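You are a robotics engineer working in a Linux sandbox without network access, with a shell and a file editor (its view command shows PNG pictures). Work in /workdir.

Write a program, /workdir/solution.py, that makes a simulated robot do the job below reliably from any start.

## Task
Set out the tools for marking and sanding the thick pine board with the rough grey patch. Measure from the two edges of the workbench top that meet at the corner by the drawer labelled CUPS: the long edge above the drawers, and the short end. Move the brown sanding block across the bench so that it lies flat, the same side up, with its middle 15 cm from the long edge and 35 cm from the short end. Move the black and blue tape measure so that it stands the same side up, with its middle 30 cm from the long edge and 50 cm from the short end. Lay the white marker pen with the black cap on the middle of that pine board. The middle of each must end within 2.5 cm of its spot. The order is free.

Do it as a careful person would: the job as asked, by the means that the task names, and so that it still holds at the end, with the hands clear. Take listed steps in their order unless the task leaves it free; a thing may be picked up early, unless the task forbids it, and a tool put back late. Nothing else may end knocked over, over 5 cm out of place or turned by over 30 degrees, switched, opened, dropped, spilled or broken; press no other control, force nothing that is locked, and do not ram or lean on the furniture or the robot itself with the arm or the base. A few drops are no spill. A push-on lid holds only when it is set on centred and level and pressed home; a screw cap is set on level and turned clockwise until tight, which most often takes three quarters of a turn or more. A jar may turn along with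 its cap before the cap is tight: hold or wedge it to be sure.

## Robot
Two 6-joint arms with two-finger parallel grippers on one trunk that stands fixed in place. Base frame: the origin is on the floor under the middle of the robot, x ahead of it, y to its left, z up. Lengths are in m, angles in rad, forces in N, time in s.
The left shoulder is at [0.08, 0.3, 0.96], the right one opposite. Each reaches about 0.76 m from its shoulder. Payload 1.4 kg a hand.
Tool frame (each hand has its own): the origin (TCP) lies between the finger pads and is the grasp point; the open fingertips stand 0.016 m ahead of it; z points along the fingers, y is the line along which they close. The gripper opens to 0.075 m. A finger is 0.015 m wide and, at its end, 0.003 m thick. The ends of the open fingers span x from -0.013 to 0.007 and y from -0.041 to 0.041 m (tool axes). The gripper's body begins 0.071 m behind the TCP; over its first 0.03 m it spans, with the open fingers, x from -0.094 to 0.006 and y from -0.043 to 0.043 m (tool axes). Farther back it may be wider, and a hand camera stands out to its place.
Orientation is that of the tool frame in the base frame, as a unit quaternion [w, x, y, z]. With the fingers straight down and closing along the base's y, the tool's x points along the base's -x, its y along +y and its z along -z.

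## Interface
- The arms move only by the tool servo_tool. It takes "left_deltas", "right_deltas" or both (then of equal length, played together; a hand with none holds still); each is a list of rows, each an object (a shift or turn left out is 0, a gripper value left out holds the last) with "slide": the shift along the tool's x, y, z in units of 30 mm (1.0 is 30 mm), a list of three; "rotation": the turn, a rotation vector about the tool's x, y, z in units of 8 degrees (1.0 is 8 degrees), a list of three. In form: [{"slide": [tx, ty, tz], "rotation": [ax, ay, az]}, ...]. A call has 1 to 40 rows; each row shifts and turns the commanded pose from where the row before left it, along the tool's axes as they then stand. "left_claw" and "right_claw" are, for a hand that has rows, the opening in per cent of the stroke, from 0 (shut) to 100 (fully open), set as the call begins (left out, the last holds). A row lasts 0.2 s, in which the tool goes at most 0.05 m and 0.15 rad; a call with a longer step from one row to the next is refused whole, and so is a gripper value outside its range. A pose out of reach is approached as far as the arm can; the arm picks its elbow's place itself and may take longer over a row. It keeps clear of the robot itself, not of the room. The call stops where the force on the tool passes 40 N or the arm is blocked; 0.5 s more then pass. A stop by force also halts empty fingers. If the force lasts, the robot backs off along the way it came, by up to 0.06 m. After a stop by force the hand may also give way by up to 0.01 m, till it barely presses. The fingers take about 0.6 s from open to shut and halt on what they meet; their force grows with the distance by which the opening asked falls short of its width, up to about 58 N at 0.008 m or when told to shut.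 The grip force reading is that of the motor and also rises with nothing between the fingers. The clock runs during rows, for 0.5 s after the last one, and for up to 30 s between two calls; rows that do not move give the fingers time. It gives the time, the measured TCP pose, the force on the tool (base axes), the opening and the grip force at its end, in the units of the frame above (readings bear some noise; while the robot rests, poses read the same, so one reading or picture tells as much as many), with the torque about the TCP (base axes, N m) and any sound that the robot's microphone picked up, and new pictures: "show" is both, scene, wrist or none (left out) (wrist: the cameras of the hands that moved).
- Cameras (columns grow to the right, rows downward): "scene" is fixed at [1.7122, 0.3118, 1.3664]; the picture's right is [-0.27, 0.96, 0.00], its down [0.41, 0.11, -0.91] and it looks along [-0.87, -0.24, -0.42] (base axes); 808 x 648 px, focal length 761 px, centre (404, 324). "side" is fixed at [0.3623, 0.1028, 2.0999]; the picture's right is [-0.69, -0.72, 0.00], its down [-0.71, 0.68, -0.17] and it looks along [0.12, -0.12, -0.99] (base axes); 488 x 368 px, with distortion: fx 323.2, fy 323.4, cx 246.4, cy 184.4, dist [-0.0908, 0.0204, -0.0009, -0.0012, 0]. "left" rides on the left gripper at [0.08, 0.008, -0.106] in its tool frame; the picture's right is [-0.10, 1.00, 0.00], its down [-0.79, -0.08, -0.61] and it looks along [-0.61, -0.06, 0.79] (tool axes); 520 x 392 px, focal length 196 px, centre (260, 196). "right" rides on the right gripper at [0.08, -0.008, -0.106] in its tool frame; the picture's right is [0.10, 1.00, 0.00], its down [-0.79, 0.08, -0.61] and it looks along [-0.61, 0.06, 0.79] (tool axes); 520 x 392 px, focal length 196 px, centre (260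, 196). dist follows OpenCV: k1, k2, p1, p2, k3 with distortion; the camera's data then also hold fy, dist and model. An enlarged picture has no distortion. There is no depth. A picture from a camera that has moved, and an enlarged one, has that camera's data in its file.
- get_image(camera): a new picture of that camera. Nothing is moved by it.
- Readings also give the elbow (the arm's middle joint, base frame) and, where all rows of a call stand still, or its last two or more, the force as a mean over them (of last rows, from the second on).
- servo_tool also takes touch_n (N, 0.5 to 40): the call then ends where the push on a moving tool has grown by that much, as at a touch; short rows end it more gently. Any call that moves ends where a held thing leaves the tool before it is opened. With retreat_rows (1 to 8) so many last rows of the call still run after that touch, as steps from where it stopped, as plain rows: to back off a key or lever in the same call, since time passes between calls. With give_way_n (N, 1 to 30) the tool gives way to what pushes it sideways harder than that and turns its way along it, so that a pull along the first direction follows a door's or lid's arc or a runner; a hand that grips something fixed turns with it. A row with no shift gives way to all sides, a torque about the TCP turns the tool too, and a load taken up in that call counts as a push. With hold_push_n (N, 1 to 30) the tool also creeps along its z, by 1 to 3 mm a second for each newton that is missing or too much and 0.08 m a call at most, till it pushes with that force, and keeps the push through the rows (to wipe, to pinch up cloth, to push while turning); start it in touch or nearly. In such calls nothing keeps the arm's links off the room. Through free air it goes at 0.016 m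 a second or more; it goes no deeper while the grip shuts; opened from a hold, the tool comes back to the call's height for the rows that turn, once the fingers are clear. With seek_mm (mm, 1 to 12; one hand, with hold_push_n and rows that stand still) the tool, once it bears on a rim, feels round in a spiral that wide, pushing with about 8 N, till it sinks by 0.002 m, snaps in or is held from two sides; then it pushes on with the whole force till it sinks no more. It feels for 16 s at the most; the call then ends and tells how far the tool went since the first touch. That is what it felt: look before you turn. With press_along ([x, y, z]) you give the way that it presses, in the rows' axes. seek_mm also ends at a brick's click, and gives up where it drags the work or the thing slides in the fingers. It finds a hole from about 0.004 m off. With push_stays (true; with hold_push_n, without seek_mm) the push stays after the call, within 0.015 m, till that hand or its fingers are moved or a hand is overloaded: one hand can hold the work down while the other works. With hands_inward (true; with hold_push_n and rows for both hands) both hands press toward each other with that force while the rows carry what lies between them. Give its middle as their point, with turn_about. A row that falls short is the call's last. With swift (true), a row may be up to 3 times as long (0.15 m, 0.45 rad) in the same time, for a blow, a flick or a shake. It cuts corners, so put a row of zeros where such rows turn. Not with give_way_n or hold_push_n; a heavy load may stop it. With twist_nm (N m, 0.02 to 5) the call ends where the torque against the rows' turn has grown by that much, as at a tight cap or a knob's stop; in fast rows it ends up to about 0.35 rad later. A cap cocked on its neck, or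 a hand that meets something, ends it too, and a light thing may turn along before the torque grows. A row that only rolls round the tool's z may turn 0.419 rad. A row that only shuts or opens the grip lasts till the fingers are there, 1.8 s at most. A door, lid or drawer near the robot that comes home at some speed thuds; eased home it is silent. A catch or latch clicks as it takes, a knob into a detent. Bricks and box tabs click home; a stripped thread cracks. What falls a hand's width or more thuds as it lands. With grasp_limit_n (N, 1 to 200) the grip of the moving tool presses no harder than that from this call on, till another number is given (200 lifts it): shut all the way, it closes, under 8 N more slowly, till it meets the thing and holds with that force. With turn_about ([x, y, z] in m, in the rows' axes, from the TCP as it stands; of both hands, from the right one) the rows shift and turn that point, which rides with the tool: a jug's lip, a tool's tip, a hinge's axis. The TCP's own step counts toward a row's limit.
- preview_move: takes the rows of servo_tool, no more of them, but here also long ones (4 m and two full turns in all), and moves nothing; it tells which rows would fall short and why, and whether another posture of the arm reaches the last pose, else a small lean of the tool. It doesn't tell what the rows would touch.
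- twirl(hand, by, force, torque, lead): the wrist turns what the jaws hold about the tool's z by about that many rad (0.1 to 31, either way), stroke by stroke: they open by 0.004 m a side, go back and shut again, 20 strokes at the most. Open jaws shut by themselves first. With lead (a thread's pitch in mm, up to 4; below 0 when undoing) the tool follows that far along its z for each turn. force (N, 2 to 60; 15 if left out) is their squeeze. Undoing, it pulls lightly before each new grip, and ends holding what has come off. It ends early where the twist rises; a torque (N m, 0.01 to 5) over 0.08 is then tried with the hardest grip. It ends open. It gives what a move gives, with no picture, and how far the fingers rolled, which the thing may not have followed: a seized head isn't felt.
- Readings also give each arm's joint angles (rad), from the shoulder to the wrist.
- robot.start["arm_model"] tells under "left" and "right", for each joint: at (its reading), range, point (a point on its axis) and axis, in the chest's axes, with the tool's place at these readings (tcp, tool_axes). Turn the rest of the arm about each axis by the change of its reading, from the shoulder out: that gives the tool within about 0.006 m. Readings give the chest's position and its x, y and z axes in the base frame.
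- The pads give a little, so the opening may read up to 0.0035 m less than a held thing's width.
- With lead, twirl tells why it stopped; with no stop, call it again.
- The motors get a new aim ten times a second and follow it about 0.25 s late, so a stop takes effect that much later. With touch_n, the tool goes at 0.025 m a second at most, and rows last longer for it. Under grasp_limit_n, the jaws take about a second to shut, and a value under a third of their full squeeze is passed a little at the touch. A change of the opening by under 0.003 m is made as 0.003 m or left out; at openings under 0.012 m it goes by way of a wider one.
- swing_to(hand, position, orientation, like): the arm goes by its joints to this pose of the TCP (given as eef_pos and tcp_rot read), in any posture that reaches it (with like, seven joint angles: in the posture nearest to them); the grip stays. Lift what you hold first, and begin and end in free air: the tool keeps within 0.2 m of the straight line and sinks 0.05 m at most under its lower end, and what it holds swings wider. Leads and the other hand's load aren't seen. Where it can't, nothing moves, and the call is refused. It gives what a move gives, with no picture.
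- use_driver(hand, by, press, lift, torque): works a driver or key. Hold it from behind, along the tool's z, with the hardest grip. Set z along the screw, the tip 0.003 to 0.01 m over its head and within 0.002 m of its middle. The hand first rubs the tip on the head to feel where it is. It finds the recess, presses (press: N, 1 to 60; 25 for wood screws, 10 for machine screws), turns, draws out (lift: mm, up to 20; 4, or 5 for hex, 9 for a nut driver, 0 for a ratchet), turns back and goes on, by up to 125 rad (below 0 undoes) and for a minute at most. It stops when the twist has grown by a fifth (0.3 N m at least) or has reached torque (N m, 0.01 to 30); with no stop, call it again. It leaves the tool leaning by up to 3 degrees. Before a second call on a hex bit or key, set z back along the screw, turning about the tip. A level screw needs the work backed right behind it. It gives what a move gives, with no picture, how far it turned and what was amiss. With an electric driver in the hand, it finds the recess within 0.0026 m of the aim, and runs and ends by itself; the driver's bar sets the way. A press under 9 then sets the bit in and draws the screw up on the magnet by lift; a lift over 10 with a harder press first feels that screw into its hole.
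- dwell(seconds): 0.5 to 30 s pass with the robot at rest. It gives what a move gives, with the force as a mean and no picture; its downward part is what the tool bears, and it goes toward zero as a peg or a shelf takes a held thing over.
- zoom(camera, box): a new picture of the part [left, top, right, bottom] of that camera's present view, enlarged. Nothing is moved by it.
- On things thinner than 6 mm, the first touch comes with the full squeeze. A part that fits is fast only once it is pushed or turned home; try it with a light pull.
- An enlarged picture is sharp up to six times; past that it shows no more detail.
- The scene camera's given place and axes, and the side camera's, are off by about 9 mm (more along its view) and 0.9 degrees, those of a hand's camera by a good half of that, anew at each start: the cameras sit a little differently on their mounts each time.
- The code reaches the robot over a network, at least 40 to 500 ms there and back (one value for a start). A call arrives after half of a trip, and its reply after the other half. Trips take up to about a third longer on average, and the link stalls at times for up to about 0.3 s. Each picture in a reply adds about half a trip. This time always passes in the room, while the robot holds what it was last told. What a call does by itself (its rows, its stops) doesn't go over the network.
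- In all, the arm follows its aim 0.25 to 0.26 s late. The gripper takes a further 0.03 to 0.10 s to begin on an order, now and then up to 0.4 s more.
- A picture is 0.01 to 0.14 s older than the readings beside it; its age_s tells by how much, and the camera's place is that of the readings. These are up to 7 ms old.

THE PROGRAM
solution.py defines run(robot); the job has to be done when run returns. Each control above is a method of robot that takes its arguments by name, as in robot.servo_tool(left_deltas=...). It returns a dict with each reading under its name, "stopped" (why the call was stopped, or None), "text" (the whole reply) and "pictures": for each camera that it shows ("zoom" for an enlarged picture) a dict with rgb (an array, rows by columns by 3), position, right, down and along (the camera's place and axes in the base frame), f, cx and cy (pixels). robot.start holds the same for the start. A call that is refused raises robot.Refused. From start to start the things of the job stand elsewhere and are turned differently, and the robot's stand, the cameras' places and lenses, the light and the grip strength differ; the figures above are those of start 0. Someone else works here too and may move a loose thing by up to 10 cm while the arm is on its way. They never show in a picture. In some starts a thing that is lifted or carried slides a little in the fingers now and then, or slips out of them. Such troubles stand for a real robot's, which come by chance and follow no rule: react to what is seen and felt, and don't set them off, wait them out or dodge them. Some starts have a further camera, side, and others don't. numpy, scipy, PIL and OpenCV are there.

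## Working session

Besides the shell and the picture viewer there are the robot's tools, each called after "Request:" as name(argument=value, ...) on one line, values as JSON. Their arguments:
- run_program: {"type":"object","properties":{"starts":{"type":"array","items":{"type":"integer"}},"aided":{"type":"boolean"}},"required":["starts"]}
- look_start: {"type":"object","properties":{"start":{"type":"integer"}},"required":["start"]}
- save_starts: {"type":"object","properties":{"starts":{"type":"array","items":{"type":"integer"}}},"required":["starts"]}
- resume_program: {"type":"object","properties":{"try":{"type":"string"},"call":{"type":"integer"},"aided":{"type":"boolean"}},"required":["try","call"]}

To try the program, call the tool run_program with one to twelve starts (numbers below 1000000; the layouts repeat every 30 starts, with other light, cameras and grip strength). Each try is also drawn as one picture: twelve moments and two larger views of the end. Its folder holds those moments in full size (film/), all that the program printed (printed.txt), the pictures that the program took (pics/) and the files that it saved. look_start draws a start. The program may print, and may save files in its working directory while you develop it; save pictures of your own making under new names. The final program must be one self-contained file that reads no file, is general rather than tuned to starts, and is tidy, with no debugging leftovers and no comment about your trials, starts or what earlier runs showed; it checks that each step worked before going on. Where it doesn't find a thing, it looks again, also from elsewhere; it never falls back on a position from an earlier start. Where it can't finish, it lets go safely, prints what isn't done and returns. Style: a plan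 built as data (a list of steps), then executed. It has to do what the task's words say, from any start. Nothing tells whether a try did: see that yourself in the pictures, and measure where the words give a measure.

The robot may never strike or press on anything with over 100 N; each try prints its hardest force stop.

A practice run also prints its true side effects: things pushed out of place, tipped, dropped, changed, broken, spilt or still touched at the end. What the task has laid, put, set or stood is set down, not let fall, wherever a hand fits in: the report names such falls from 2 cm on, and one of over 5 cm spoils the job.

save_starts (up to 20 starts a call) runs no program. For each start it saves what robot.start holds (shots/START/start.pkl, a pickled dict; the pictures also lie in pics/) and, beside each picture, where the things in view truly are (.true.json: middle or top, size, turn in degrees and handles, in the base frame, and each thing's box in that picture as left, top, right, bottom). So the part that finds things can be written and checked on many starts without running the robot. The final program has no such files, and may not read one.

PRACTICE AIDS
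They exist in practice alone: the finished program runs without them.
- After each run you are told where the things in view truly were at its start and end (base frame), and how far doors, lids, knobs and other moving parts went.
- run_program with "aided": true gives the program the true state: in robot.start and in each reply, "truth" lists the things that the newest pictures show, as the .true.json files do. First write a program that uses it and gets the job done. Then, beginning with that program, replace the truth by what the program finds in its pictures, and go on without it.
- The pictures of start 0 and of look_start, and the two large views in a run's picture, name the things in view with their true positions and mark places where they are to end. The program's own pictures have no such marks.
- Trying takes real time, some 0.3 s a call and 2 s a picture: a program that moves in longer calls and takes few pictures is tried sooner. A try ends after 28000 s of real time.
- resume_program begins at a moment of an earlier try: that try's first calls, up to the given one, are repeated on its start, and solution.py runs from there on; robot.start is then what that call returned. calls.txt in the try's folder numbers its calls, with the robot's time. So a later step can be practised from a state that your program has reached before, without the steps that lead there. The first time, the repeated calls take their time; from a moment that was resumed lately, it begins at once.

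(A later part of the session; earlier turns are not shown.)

```bash
cd /workdir; mkdir -p dev view; cat > dev/common.py <<'E'
import pickle, json, numpy as np, cv2, glob
def load(n):
    s=pickle.load(open(f'/workdir/shots/{n}/start.pkl','rb'))
    T={}
    for f in glob.glob(f'/workdir/shots/{n}/pics/*.true.json'):
        cam=f.split('_')[-1].split('.')[0]
        for t in json.load(open(f))['things']:
            d=T.setdefault(t['name'],dict(t,boxes={}))
            if 'box' in t: d['boxes'][cam]=t['box']
    return s,T
def sheet(ims,cols,path,scale=1,labels=None):
    h=max(i.shape[0] for i in ims); w=max(i.shape[1] for i in ims)
    rows=(len(ims)+cols-1)//cols
    out=np.zeros((rows*h,cols*w,3),np.uint8)
    for k,i in enumerate(ims):
        if i.ndim==2: i=np.dstack([i]*3)
        i=np.ascontiguousarray(i).copy()
        if labels is not None: cv2.putText(i,str(labels[k]),(4,16),0,0.55,(255,255,0),1,cv2.LINE_AA)
        out[k//cols*h:k//cols*h+i.shape[0],k%cols*w:k%cols*w+i.shape[1]]=i
    if scale!=1: out=cv2.resize(out,None,fx=scale,fy=scale,interpolation=cv2.INTER_AREA if scale<1 else cv2.INTER_CUBIC)
    cv2.imwrite(path,out[...,::-1])
E
cd dev; python3 -c "
from common import *
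for n in range(40):
    s,T=load(n)
    p=s['pictures'] if 'pictures' in s else s
    print(n,[c for c in ('scene','side','left','right') if c in p], p['scene']['position'],p['scene']['along'],p['scene']['f'],p['scene']['rgb'].shape, p['left']['f'],p['left']['rgb'].shape,p['side']['position'] if 'side' in p else None, s['left_eef_pos'],s['right_eef_pos'],s['chest position'])
for n in range(40):
    s,T=load(n)
    print(n,*[(k[:5],T[k].get('centre',T[k].get('top')),T[k]['yaw']) if k in T else None for k in ('marker pen','pine board','tape measure','sanding block','workbench','workbench end')])
import collections
c=collections.Counter()
for n in range(40):
    s,T=load(n)
    for k in T: c[(k,tuple(T[k].get('size',[])))]+=1
for k in sorted(c): print(k,c[k])
"
```

```text
0 ['scene', 'side', 'left', 'right'] [1.7122 0.3118 1.3664] [-0.8731 -0.2423 -0.4231] 760.7 (648, 808, 3) 196.0 (392, 520, 3) [0.3623 0.1028 2.0999] [0.3051, 0.3, 1.0328] [0.2368, -0.4643, 1.0347] [-0.0001, 0.0001, 0.9601]
1 ['scene', 'side', 'left', 'right'] [ 0.4797 -0.9724  1.4838] [ 0.153   0.8742 -0.4609] 771.7 (648, 808, 3) 196.0 (392, 520, 3) [ 0.9386 -0.0987  2.145 ] [0.3051, 0.3005, 1.0331] [0.2374, -0.4616, 1.0342] [-0.0, 0.0001, 0.9598]
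2 ['scene', 'side', 'left', 'right'] [ 1.5476 -0.6857  1.347 ] [-0.7342  0.6045 -0.309 ] 587.5 (648, 808, 3) 196.0 (392, 520, 3) [0.6412 0.1472 2.1904] [0.3055, 0.2993, 1.0326] [0.2366, -0.4631, 1.0346] [-0.0001, -0.0002, 0.9602]
3 ['scene', 'side', 'left', 'right'] [ 1.411  -0.8186  1.3973] [-0.6256  0.6968 -0.3509] 578.4 (648, 808, 3) 196.0 (392, 520, 3) [0.8016 0.0824 2.1781] [0.3059, 0.3011, 1.0324] [0.2397, -0.4653, 1.0348] [0.0001, 0.0001, 0.9601]
4 ['scene', 'side', 'left', 'right'] [1.6279 0.5665 1.4723] [-0.7858 -0.3782 -0.4894] 792.2 (648, 808, 3) 196.0 (392, 520, 3) [0.5826 0.0532 2.1749] [0.3052, 0.301, 1.033] [0.2367, -0.4631, 1.0344] [0.0001, -0.0001, 0.9601]
5 ['scene', 'side', 'left', 'right'] [ 0.9558 -0.908   1.2874] [-0.1662  0.9438 -0.2858] 653.5 (648, 808, 3) 196.0 (392, 520, 3) [0.7011 0.3681 2.1268] [0.3057, 0.3002, 0.8853] [0.3068, -0.3002, 0.8845] [0.0001, -0.0, 0.9599]
6 ['scene', 'side', 'left', 'right'] [1.6963 0.5793 1.4984] [-0.8022 -0.2994 -0.5166] 722.3 (648, 808, 3) 196.0 (392, 520, 3) [0.8383 0.3686 2.1445] [0.3062, 0.3, 0.8855] [0.3076, -0.2999, 0.885] [-0.0001, 0.0, 0.9601]
7 ['scene', 'side', 'left', 'right'] [ 1.7689 -0.2708  1.3703] [-0.8939  0.234  -0.3824] 821.7 (648, 808, 3) 196.0 (392, 520, 3) [0.7081 0.1517 2.1874] [0.3063, 0.2971, 1.0332] [0.2367, -0.4626, 1.0345] [0.0001, 0.0001, 0.9599]
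8 ['scene', 'side', 'left', 'right'] [ 0.9719 -1.3802  1.3326] [-0.1725  0.9614 -0.2142] 877.3 (648, 808, 3) 196.0 (392, 520, 3) [ 0.5029 -0.2952  2.1074] [0.3052, 0.3025, 1.0334] [0.2384, -0.462, 1.0346] [-0.0001, -0.0, 0.96]
9 ['scene', 'side', 'left', 'right'] [1.1117 0.9001 1.3417] [-0.3392 -0.887  -0.3135] 548.7 (648, 808, 3) 196.0 (392, 520, 3) [ 0.7432 -0.1288  2.069 ] [0.306, 0.301, 0.8856] [0.308, -0.2992, 0.8848] [-0.0, 0.0001, 0.9601]
10 ['scene', 'side', 'left', 'right'] [0.4774 1.1513 1.264 ] [ 0.1236 -0.9495 -0.2885] 890.2 (648, 808, 3) 196.0 (392, 520, 3) [0.7964 0.4962 2.0826] [0.3052, 0.3005, 0.8851] [0.3066, -0.3003, 0.8846] [-0.0, 0.0001, 0.9599]
11 ['scene', 'side', 'left', 'right'] [ 1.4946 -1.0949  1.343 ] [-0.5191  0.8265 -0.2178] 769.5 (648, 808, 3) 196.0 (392, 520, 3) [0.637  0.1624 2.1357] [0.3061, 0.3004, 0.885] [0.3072, -0.3002, 0.8846] [-0.0, -0.0002, 0.9599]
12 ['scene', 'side', 'left', 'right'] [ 1.6984 -0.4413  1.2679] [-0.8605  0.4348 -0.2656] 633.3 (648, 808, 3) 196.0 (392, 520, 3) [0.3791 0.2476 2.1347] [0.3073, 0.302, 1.0334] [0.2372, -0.4619, 1.0344] [-0.0001, 0.0001, 0.9601]
13 ['scene', 'side', 'left', 'right'] [ 1.4137 -0.7334  1.4786] [-0.6385  0.6445 -0.4208] 566.8 (648, 808, 3) 196.0 (392, 520, 3) [0.5707 0.1668 2.168 ] [0.3064, 0.2984, 1.0337] [0.2385, -0.4611, 1.0343] [0.0001, -0.0, 0.9599]
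14 ['scene', 'side', 'left', 'right'] [ 1.0249 -1.0004  1.4662] [-0.3561  0.8541 -0.379 ] 548.3 (648, 808, 3) 196.0 (392, 520, 3) [0.3928 0.289  2.1581] [0.3053, 0.3004, 1.0335] [0.2352, -0.4606, 1.0344] [0.0002, 0.0, 0.9599]
15 ['scene', 'side', 'left', 'right'] [ 0.6765 -1.285   1.405 ] [ 0.0335  0.9554 -0.2936] 824.1 (648, 808, 3) 196.0 (392, 520, 3) [1.1013 0.0865 2.0807] [0.306, 0.2999, 0.8853] [0.3062, -0.3003, 0.8846] [-0.0001, -0.0001, 0.96]
16 ['scene', 'side', 'left', 'right'] [ 0.7094 -1.0542  1.3661] [-0.0588  0.9343 -0.3517] 608.3 (648, 808, 3) 196.0 (392, 520, 3) [ 0.4452 -0.2728  2.0805] [0.3028, 0.3004, 1.0322] [0.237, -0.4639, 1.0344] [-0.0001, 0.0, 0.96]
17 ['scene', 'side', 'left', 'right'] [1.5959 0.5654 1.5143] [-0.7731 -0.3382 -0.5366] 699.9 (648, 808, 3) 196.0 (392, 520, 3) [ 0.5796 -0.3297  2.1159] [0.3077, 0.3002, 1.0331] [0.2369, -0.4627, 1.0346] [-0.0002, 0.0001, 0.9601]
18 ['scene', 'side', 'left', 'right'] [1.6666 0.3045 1.4143] [-0.8512 -0.2125 -0.4799] 706.8 (648, 808, 3) 196.0 (392, 520, 3) [ 0.7979 -0.3457  2.0777] [0.303, 0.2999, 1.0322] [0.2377, -0.4622, 1.0346] [0.0001, -0.0, 0.96]
19 ['scene', 'side', 'left', 'right'] [ 1.7542 -0.1829  1.4059] [-0.8877  0.1514 -0.4348] 828.2 (648, 808, 3) 196.0 (392, 520, 3) [0.3527 0.1482 2.1208] [0.3077, 0.3008, 1.0329] [0.2364, -0.4632, 1.0347] [-0.0001, 0.0, 0.9602]
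20 ['scene', 'side', 'left', 'right'] [ 0.8306 -1.3751  1.3932] [-0.0727  0.9647 -0.2531] 890.2 (648, 808, 3) 196.0 (392, 520, 3) [ 0.5584 -0.288   2.1158] [0.306, 0.3026, 1.0328] [0.2369, -0.4633, 1.0348] [0.0002, 0.0, 0.9598]
21 ['scene', 'side', 'left', 'right'] [ 0.9717 -1.0179  1.362 ] [-0.3183  0.8822 -0.347 ] 530.7 (648, 808, 3) 196.0 (392, 520, 3) [0.8559 0.1507 2.171 ] [0.3097, 0.2999, 1.0333] [0.2366, -0.4597, 1.0335] [-0.0002, -0.0, 0.9599]
22 ['scene', 'side', 'left', 'right'] [1.7045 0.5126 1.4446] [-0.828  -0.2697 -0.4916] 709.9 (648, 808, 3) 196.0 (392, 520, 3) [0.9412 0.3043 2.1241] [0.3059, 0.2987, 0.8872] [0.304, -0.2999, 0.8838] [-0.0002, 0.0001, 0.9601]
23 ['scene', 'side', 'left', 'right'] [ 1.3909 -0.8303  1.2427] [-0.6323  0.7493 -0.1965] 523.1 (648, 808, 3) 196.0 (392, 520, 3) [0.7138 0.213  2.1898] [0.3065, 0.3007, 1.0327] [0.2368, -0.4631, 1.0342] [0.0002, -0.0001, 0.96]
24 ['scene', 'side', 'left', 'right'] [ 1.1964 -0.9123  1.3529] [-0.4939  0.8188 -0.2927] 517.0 (648, 808, 3) 196.0 (392, 520, 3) [0.8148 0.2152 2.1528] [0.3055, 0.3004, 1.0329] [0.2372, -0.4631, 1.0348] [0.0001, 0.0, 0.9599]
25 ['scene', 'side', 'left', 'right'] [ 1.3545 -0.8381  1.4054] [-0.5945  0.7343 -0.3278] 543.3 (648, 808, 3) 196.0 (392, 520, 3) [0.5325 0.155  2.1923] [0.3059, 0.303, 1.0333] [0.237, -0.4631, 1.0343] [-0.0, -0.0001, 0.9599]
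26 ['scene', 'side', 'left', 'right'] [1.7752 0.3716 1.2613] [-0.9248 -0.2286 -0.304 ] 890.2 (648, 808, 3) 196.0 (392, 520, 3) [ 0.8654 -0.0994  2.1703] [0.3069, 0.3004, 1.0335] [0.2362, -0.4627, 1.0341] [0.0001, -0.0, 0.96]
27 ['scene', 'side', 'left', 'right'] [ 1.6583 -0.448   1.4936] [-0.7944  0.3978 -0.459 ] 666.4 (648, 808, 3) 196.0 (392, 520, 3) [ 0.7851 -0.3402  2.1379] [0.3056, 0.3007, 1.0331] [0.2364, -0.4625, 1.0343] [-0.0001, -0.0, 0.9601]
28 ['scene', 'side', 'left', 'right'] [ 0.4093 -0.8418  1.3949] [ 0.2738  0.8788 -0.391 ] 788.1 (648, 808, 3) 196.0 (392, 520, 3) [0.9777 0.4301 2.143 ] [0.3072, 0.302, 0.8852] [0.3078, -0.3013, 0.8844] [0.0001, -0.0001, 0.96]
29 ['scene', 'side', 'left', 'right'] [1.7731 0.1921 1.4602] [-0.8709 -0.0796 -0.485 ] 764.7 (648, 808, 3) 196.0 (392, 520, 3) [0.429  0.1861 2.1439] [0.3053, 0.2982, 1.0328] [0.2366, -0.4628, 1.0345] [0.0001, -0.0, 0.96]
30 ['scene', 'side', 'left', 'right'] [1.5505 0.5903 1.449 ] [-0.7634 -0.4266 -0.485 ] 729.2 (648, 808, 3) 196.0 (392, 520, 3) [ 0.5389 -0.0068  2.1432] [0.3052, 0.3011, 1.0329] [0.2372, -0.4633, 1.0351] [0.0002, 0.0001, 0.9602]
31 ['scene', 'side', 'left', 'right'] [1.5623 0.6349 1.4669] [-0.7646 -0.4114 -0.4961] 730.6 (648, 808, 3) 196.0 (392, 520, 3) [0.8281 0.0582 2.1724] [0.3048, 0.3004, 1.0333] [0.2367, -0.4625, 1.0343] [0.0, 0.0001, 0.96]
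32 ['scene', 'side', 'left', 'right'] [ 1.0923 -0.9529  1.4742] [-0.4003  0.8158 -0.4174] 541.8 (648, 808, 3) 196.0 (392, 520, 3) [0.5881 0.0184 2.1906] [0.3053, 0.2976, 1.0328] [0.2366, -0.4631, 1.0341] [0.0, 0.0, 0.9599]
33 ['scene', 'side', 'left', 'right'] [1.7831 0.1957 1.4387] [-0.8728 -0.1468 -0.4655] 799.0 (648, 808, 3) 196.0 (392, 520, 3) [ 0.9513 -0.2574  2.1271] [0.306, 0.3009, 1.0322] [0.2396, -0.4652, 1.0349] [0.0002, 0.0, 0.9598]
34 ['scene', 'side', 'left', 'right'] [ 0.7491 -1.0398  1.463 ] [-0.048   0.8989 -0.4356] 703.9 (648, 808, 3) 196.0 (392, 520, 3) [ 0.5024 -0.3381  2.1042] [0.3049, 0.3003, 1.0327] [0.2369, -0.4627, 1.0341] [0.0001, -0.0001, 0.96]
35 ['scene', 'side', 'left', 'right'] [ 1.1678 -0.8318  1.3288] [-0.4047  0.857  -0.319 ] 544.1 (648, 808, 3) 196.0 (392, 520, 3) [0.7271 0.3124 2.1369] [0.3055, 0.2977, 0.8851] [0.307, -0.3023, 0.8846] [0.0001, 0.0, 0.9599]
36 ['scene', 'side', 'left', 'right'] [ 0.7701 -0.938   1.333 ] [-0.0133  0.95   -0.3121] 702.8 (648, 808, 3) 196.0 (392, 520, 3) [0.7867 0.0158 2.1609] [0.3067, 0.302, 0.8857] [0.3072, -0.3028, 0.8853] [-0.0001, -0.0001, 0.9599]
37 ['scene', 'side', 'left', 'right'] [ 0.7617 -1.0624  1.3388] [-0.1519  0.9358 -0.3181] 564.8 (648, 808, 3) 196.0 (392, 520, 3) [0.4706 0.0924 2.1637] [0.3061, 0.3029, 1.0326] [0.2368, -0.4625, 1.0339] [0.0, 0.0001, 0.9601]
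38 ['scene', 'side', 'left', 'right'] [ 0.715  -1.0327  1.3878] [-0.0412  0.9365 -0.3482] 679.9 (648, 808, 3) 196.0 (392, 520, 3) [0.4551 0.1857 2.1426] [0.3054, 0.2978, 1.0337] [0.2373, -0.464, 1.0349] [0.0, 0.0001, 0.9602]
39 ['scene', 'side', 'left', 'right'] [0.745  0.9813 1.261 ] [ 0.0037 -0.9578 -0.2875] 593.5 (648, 808, 3) 196.0 (392, 520, 3) [ 0.6386 -0.0381  2.0659] [0.3061, 0.3005, 0.8853] [0.3079, -0.2999, 0.8845] [-0.0001, -0.0, 0.9601]
0 ('marke', [0.377, -0.264, 0.909], 0.0) ('pine ', [0.641, -0.332, 0.909], -124.0) ('tape ', [0.474, 0.034, 0.933], -90.0) ('sandi', [0.534, 0.125, 0.915], 0.0) ('workb', [0.9, -0.52, 0.9], -90.0) ('workb', [0.8, 0.3, 0.9], -90.0)
1 ('marke', [0.385, -0.197, 0.909], 0.0) ('pine ', [0.618, -0.251, 0.909], -32.0) ('tape ', [0.462, 0.133, 0.933], -90.0) ('sandi', [0.661, 0.17, 0.915], 0.0) ('workb', [0.9, -0.47, 0.9], -90.0) ('workb', [0.8, 0.35, 0.9], -90.0)
2 ('marke', [0.418, -0.228, 0.909], 0.0) ('pine ', [0.64, -0.244, 0.909], -167.0) ('tape ', [0.535, 0.034, 0.933], -90.0) ('sandi', [0.623, 0.222, 0.915], 0.0) ('workb', [0.9, -0.47, 0.9], -90.0) ('workb', [0.8, 0.35, 0.9], -90.0)
3 ('marke', [0.506, -0.231, 0.909], 0.0) ('pine ', [0.611, -0.367, 0.909], -174.0) ('tape ', [0.472, -0.1, 0.933], -90.0) ('sandi', [0.65, 0.163, 0.915], 0.0) ('workb', [0.9, -0.52, 0.9], -90.0) ('workb', [0.8, 0.3, 0.9], -90.0)
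4 ('marke', [0.502, -0.139, 0.909], 0.0) ('pine ', [0.665, -0.284, 0.909], -165.0) ('tape ', [0.452, 0.03, 0.933], -90.0) ('sandi', [0.664, 0.213, 0.915], 0.0) ('workb', [0.9, -0.52, 0.9], -90.0) ('workb', [0.8, 0.3, 0.9], -90.0)
5 ('marke', [0.414, -0.123, 0.909], 0.0) ('pine ', [0.687, -0.147, 0.909], 63.0) ('tape ', [0.531, 0.146, 0.933], -90.0) ('sandi', [0.797, 0.33, 0.915], 0.0) ('workb', [0.95, -0.42, 0.9], -90.0) ('workb', [0.85, 0.4, 0.9], -90.0)
6 ('marke', [0.459, -0.202, 0.909], 0.0) ('pine ', [0.686, -0.132, 0.909], 168.0) ('tape ', [0.491, 0.187, 0.933], -90.0) ('sandi', [0.6, 0.232, 0.915], 0.0) ('workb', [0.95, -0.42, 0.9], -90.0) ('workb', [0.85, 0.4, 0.9], -90.0)
7 ('marke', [0.42, -0.059, 0.909], 0.0) ('pine ', [0.628, -0.249, 0.909], -149.0) ('tape ', [0.45, 0.04, 0.933], -90.0) ('sandi', [0.713, 0.206, 0.915], 0.0) ('workb', [0.9, -0.47, 0.9], -90.0) ('workb', [0.8, 0.35, 0.9], -90.0)
8 ('marke', [0.399, 0.042, 0.909], 0.0) ('pine ', [0.576, -0.194, 0.909], -17.0) ('tape ', [0.475, 0.121, 0.933], -90.0) ('sandi', [0.587, 0.188, 0.915], 0.0) ('workb', [0.9, -0.47, 0.9], -90.0) ('workb', [0.8, 0.35, 0.9], -90.0)
9 ('marke', [0.465, -0.169, 0.909], 0.0) ('pine ', [0.72, -0.316, 0.909], -74.0) ('tape ', [0.499, -0.043, 0.933], -90.0) ('sandi', [0.762, 0.007, 0.915], 0.0) ('workb', [0.95, -0.62, 0.9], -90.0) ('workb', [0.85, 0.2, 0.9], -90.0)
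10 ('marke', [0.537, -0.202, 0.909], 0.0) ('pine ', [0.712, -0.105, 0.909], -76.0) ('tape ', [0.553, 0.025, 0.933], -90.0) ('sandi', [0.618, 0.192, 0.915], 0.0) ('workb', [0.95, -0.47, 0.9], -90.0) ('workb', [0.85, 0.35, 0.9], -90.0)
11 ('marke', [0.479, 0.043, 0.909], 0.0) ('pine ', [0.694, -0.105, 0.909], 82.0) ('tape ', [0.596, 0.086, 0.933], -90.0) ('sandi', [0.748, 0.313, 0.915], 0.0) ('workb', [0.95, -0.47, 0.9], -90.0) ('workb', [0.85, 0.35, 0.9], -90.0)
12 ('marke', [0.376, -0.095, 0.909], 0.0) ('pine ', [0.613, -0.186, 0.909], -44.0) ('tape ', [0.553, 0.046, 0.933], -90.0) ('sandi', [0.59, 0.302, 0.915], 0.0) ('workb', [0.9, -0.42, 0.9], -90.0) ('workb', [0.8, 0.4, 0.9], -90.0)
13 ('marke', [0.403, -0.152, 0.909], 0.0) ('pine ', [0.614, -0.247, 0.909], -100.0) ('tape ', [0.504, 0.034, 0.933], -90.0) ('sandi', [0.586, 0.23, 0.915], 0.0) ('workb', [0.9, -0.47, 0.9], -90.0) ('workb', [0.8, 0.35, 0.9], -90.0)
14 ('marke', [0.444, 0.012, 0.909], 0.0) ('pine ', [0.462, -0.194, 0.909], 40.0) ('tape ', [0.536, 0.089, 0.933], -90.0) ('sandi', [0.682, 0.283, 0.915], 0.0) ('workb', [0.9, -0.42, 0.9], -90.0) ('workb', [0.8, 0.4, 0.9], -90.0)
15 ('marke', [0.497, -0.098, 0.909], 0.0) ('pine ', [0.696, -0.184, 0.909], 81.0) ('tape ', [0.497, 0.05, 0.933], -90.0) ('sandi', [0.771, 0.138, 0.915], 0.0) ('workb', [0.95, -0.52, 0.9], -90.0) ('workb', [0.85, 0.3, 0.9], -90.0)
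16 ('marke', [0.378, -0.144, 0.909], 0.0) ('pine ', [0.715, -0.248, 0.909], 107.0) ('tape ', [0.455, -0.058, 0.933], -90.0) ('sandi', [0.73, 0.104, 0.915], 0.0) ('workb', [0.9, -0.57, 0.9], -90.0) ('workb', [0.8, 0.25, 0.9], -90.0)
17 ('marke', [0.397, -0.199, 0.909], 0.0) ('pine ', [0.67, -0.18, 0.909], -69.0) ('tape ', [0.479, -0.04, 0.933], -90.0) ('sandi', [0.698, 0.303, 0.915], 0.0) ('workb', [0.9, -0.47, 0.9], -90.0) ('workb', [0.8, 0.35, 0.9], -90.0)
18 ('marke', [0.373, -0.15, 0.909], 0.0) ('pine ', [0.575, -0.236, 0.909], -50.0) ('tape ', [0.465, -0.049, 0.933], -90.0) ('sandi', [0.605, 0.198, 0.915], 0.0) ('workb', [0.9, -0.57, 0.9], -90.0) ('workb', [0.8, 0.25, 0.9], -90.0)
19 ('marke', [0.391, -0.275, 0.909], 0.0) ('pine ', [0.603, -0.244, 0.909], -124.0) ('tape ', [0.523, 0.029, 0.933], -90.0) ('sandi', [0.644, 0.239, 0.915], 0.0) ('workb', [0.9, -0.47, 0.9], -90.0) ('workb', [0.8, 0.35, 0.9], -90.0)
20 ('marke', [0.361, -0.096, 0.909], 0.0) ('pine ', [0.561, -0.186, 0.909], -103.0) ('tape ', [0.582, -0.014, 0.933], -90.0) ('sandi', [0.648, 0.268, 0.915], 0.0) ('workb', [0.9, -0.47, 0.9], -90.0) ('workb', [0.8, 0.35, 0.9], -90.0)
21 ('marke', [0.391, -0.146, 0.909], 0.0) ('pine ', [0.509, -0.335, 0.909], -80.0) ('tape ', [0.487, 0.079, 0.933], -90.0) ('sandi', [0.579, 0.153, 0.915], 0.0) ('workb', [0.9, -0.47, 0.9], -90.0) ('workb', [0.8, 0.35, 0.9], -90.0)
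22 ('marke', [0.414, -0.118, 0.909], 0.0) ('pine ', [0.634, -0.156, 0.909], -125.0) ('tape ', [0.609, 0.152, 0.933], -90.0) ('sandi', [0.522, 0.354, 0.915], 0.0) ('workb', [0.95, -0.42, 0.9], -90.0) ('workb', [0.85, 0.4, 0.9], -90.0)
23 ('marke', [0.38, -0.099, 0.909], 0.0) ('pine ', [0.617, -0.195, 0.909], 0.0) ('tape ', [0.442, 0.022, 0.933], -90.0) ('sandi', [0.641, 0.29, 0.915], 0.0) ('workb', [0.9, -0.42, 0.9], -90.0) ('workb', [0.8, 0.4, 0.9], -90.0)
24 ('marke', [0.366, -0.152, 0.909], 0.0) ('pine ', [0.64, -0.111, 0.909], -17.0) ('tape ', [0.524, 0.059, 0.933], -90.0) ('sandi', [0.66, 0.253, 0.915], 0.0) ('workb', [0.9, -0.47, 0.9], -90.0) ('workb', [0.8, 0.35, 0.9], -90.0)
25 ('marke', [0.417, 0.015, 0.909], 0.0) ('pine ', [0.429, -0.142, 0.909], -136.0) ('tape ', [0.442, 0.195, 0.933], -90.0) ('sandi', [0.557, 0.214, 0.915], 0.0) ('workb', [0.9, -0.42, 0.9], -90.0) ('workb', [0.8, 0.4, 0.9], -90.0)
26 ('marke', [0.405, -0.234, 0.909], 0.0) ('pine ', [0.593, -0.249, 0.909], -65.0) ('tape ', [0.496, 0.053, 0.933], -90.0) ('sandi', [0.54, 0.167, 0.915], 0.0) ('workb', [0.9, -0.47, 0.9], -90.0) ('workb', [0.8, 0.35, 0.9], -90.0)
27 ('marke', [0.413, -0.165, 0.909], 0.0) ('pine ', [0.621, -0.142, 0.909], 134.0) ('tape ', [0.467, 0.022, 0.933], -90.0) ('sandi', [0.567, 0.283, 0.915], 0.0) ('workb', [0.9, -0.42, 0.9], -90.0) ('workb', [0.8, 0.4, 0.9], -90.0)
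28 ('marke', [0.473, -0.173, 0.909], 0.0) ('pine ', [0.736, -0.022, 0.909], 107.0) ('tape ', [0.558, 0.152, 0.933], -90.0) ('sandi', [0.833, 0.297, 0.915], 0.0) ('workb', [1.0, -0.37, 0.9], -90.0) ('workb', [0.9, 0.45, 0.9], -90.0)
29 ('marke', [0.423, -0.218, 0.909], 0.0) ('pine ', [0.658, -0.114, 0.909], -7.0) ('tape ', [0.441, 0.064, 0.933], -90.0) ('sandi', [0.61, 0.195, 0.915], 0.0) ('workb', [0.9, -0.47, 0.9], -90.0) ('workb', [0.8, 0.35, 0.9], -90.0)
30 ('marke', [0.377, -0.264, 0.909], 0.0) ('pine ', [0.641, -0.332, 0.909], -124.0) ('tape ', [0.474, 0.034, 0.933], -90.0) ('sandi', [0.534, 0.125, 0.915], 0.0) ('workb', [0.9, -0.52, 0.9], -90.0) ('workb', [0.8, 0.3, 0.9], -90.0)
31 ('marke', [0.385, -0.197, 0.909], 0.0) ('pine ', [0.618, -0.251, 0.909], -32.0) ('tape ', [0.462, 0.133, 0.933], -90.0) ('sandi', [0.661, 0.17, 0.915], 0.0) ('workb', [0.9, -0.47, 0.9], -90.0) ('workb', [0.8, 0.35, 0.9], -90.0)
32 ('marke', [0.418, -0.228, 0.909], 0.0) ('pine ', [0.64, -0.244, 0.909], -167.0) ('tape ', [0.535, 0.034, 0.933], -90.0) ('sandi', [0.623, 0.222, 0.915], 0.0) ('workb', [0.9, -0.47, 0.9], -90.0) ('workb', [0.8, 0.35, 0.9], -90.0)
33 ('marke', [0.506, -0.231, 0.909], 0.0) ('pine ', [0.611, -0.367, 0.909], -174.0) ('tape ', [0.472, -0.1, 0.933], -90.0) ('sandi', [0.65, 0.163, 0.915], 0.0) ('workb', [0.9, -0.52, 0.9], -90.0) ('workb', [0.8, 0.3, 0.9], -90.0)
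34 ('marke', [0.502, -0.139, 0.909], 0.0) ('pine ', [0.665, -0.284, 0.909], -165.0) ('tape ', [0.452, 0.03, 0.933], -90.0) ('sandi', [0.664, 0.213, 0.915], 0.0) ('workb', [0.9, -0.52, 0.9], -90.0) ('workb', [0.8, 0.3, 0.9], -90.0)
35 ('marke', [0.414, -0.123, 0.909], 0.0) ('pine ', [0.687, -0.147, 0.909], 63.0) ('tape ', [0.531, 0.146, 0.933], -90.0) ('sandi', [0.797, 0.33, 0.915], 0.0) ('workb', [0.95, -0.42, 0.9], -90.0) ('workb', [0.85, 0.4, 0.9], -90.0)
36 ('marke', [0.459, -0.202, 0.909], 0.0) ('pine ', [0.686, -0.132, 0.909], 168.0) ('tape ', [0.491, 0.187, 0.933], -90.0) ('sandi', [0.6, 0.232, 0.915], 0.0) ('workb', [0.95, -0.42, 0.9], -90.0) ('workb', [0.85, 0.4, 0.9], -90.0)
37 ('marke', [0.42, -0.059, 0.909], 0.0) ('pine ', [0.628, -0.249, 0.909], -149.0) ('tape ', [0.45, 0.04, 0.933], -90.0) ('sandi', [0.713, 0.206, 0.915], 0.0) ('workb', [0.9, -0.47, 0.9], -90.0) ('workb', [0.8, 0.35, 0.9], -90.0)
38 ('marke', [0.399, 0.042, 0.909], 0.0) ('pine ', [0.576, -0.194, 0.909], -17.0) ('tape ', [0.475, 0.121, 0.933], -90.0) ('sandi', [0.587, 0.188, 0.915], 0.0) ('workb', [0.9, -0.47, 0.9], -90.0) ('workb', [0.8, 0.35, 0.9], -90.0)
39 ('marke', [0.465, -0.169, 0.909], 0.0) ('pine ', [0.72, -0.316, 0.909], -74.0) ('tape ', [0.499, -0.043, 0.933], -90.0) ('sandi', [0.762, 0.007, 0.915], 0.0) ('workb', [0.95, -0.62, 0.9], -90.0) ('workb', [0.85, 0.2, 0.9], -90.0)
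('cups drawer', ()) 40
('dial', ()) 26
('kitchen scale', (0.17, 0.22, 0.018)) 40
('kitchen scale tare button', ()) 33
('kitchen timer', (0.062, 0.062, 0.034)) 27
('marker pen', (0.135, 0.02, 0.018)) 40
('pine board', (0.2, 0.14, 0.019)) 40
('sanding block', (0.11, 0.062, 0.03)) 40
('tape drawer', ()) 13
('tape measure', (0.072, 0.032, 0.067)) 40
('tools drawer', ()) 38
('workbench', (1.24, 0.64)) 40
('workbench end', (0.38, 0.94)) 40
```

```bash
cd /workdir/dev; python3 -c "
from common import *
S=[load(n)[0] for n in range(40)]
S=[s.get('pictures',s) for s in S]
for k in range(0,30,6):
    sheet([S[n]['scene']['rgb'] for n in range(k,k+6)],3,f'../view/scene{k}.png',0.8,range(k,k+6))
for k in range(0,24,12):
    sheet([S[n]['side']['rgb'] for n in range(k,k+12)],4,f'../view/side{k}.png',1,range(k,k+12))
sheet([S[n][c]['rgb'] for n in range(0,12) for c in ['left']],4,f'../view/left0.png',0.9,range(12))
"
```

```text
(no output)
```

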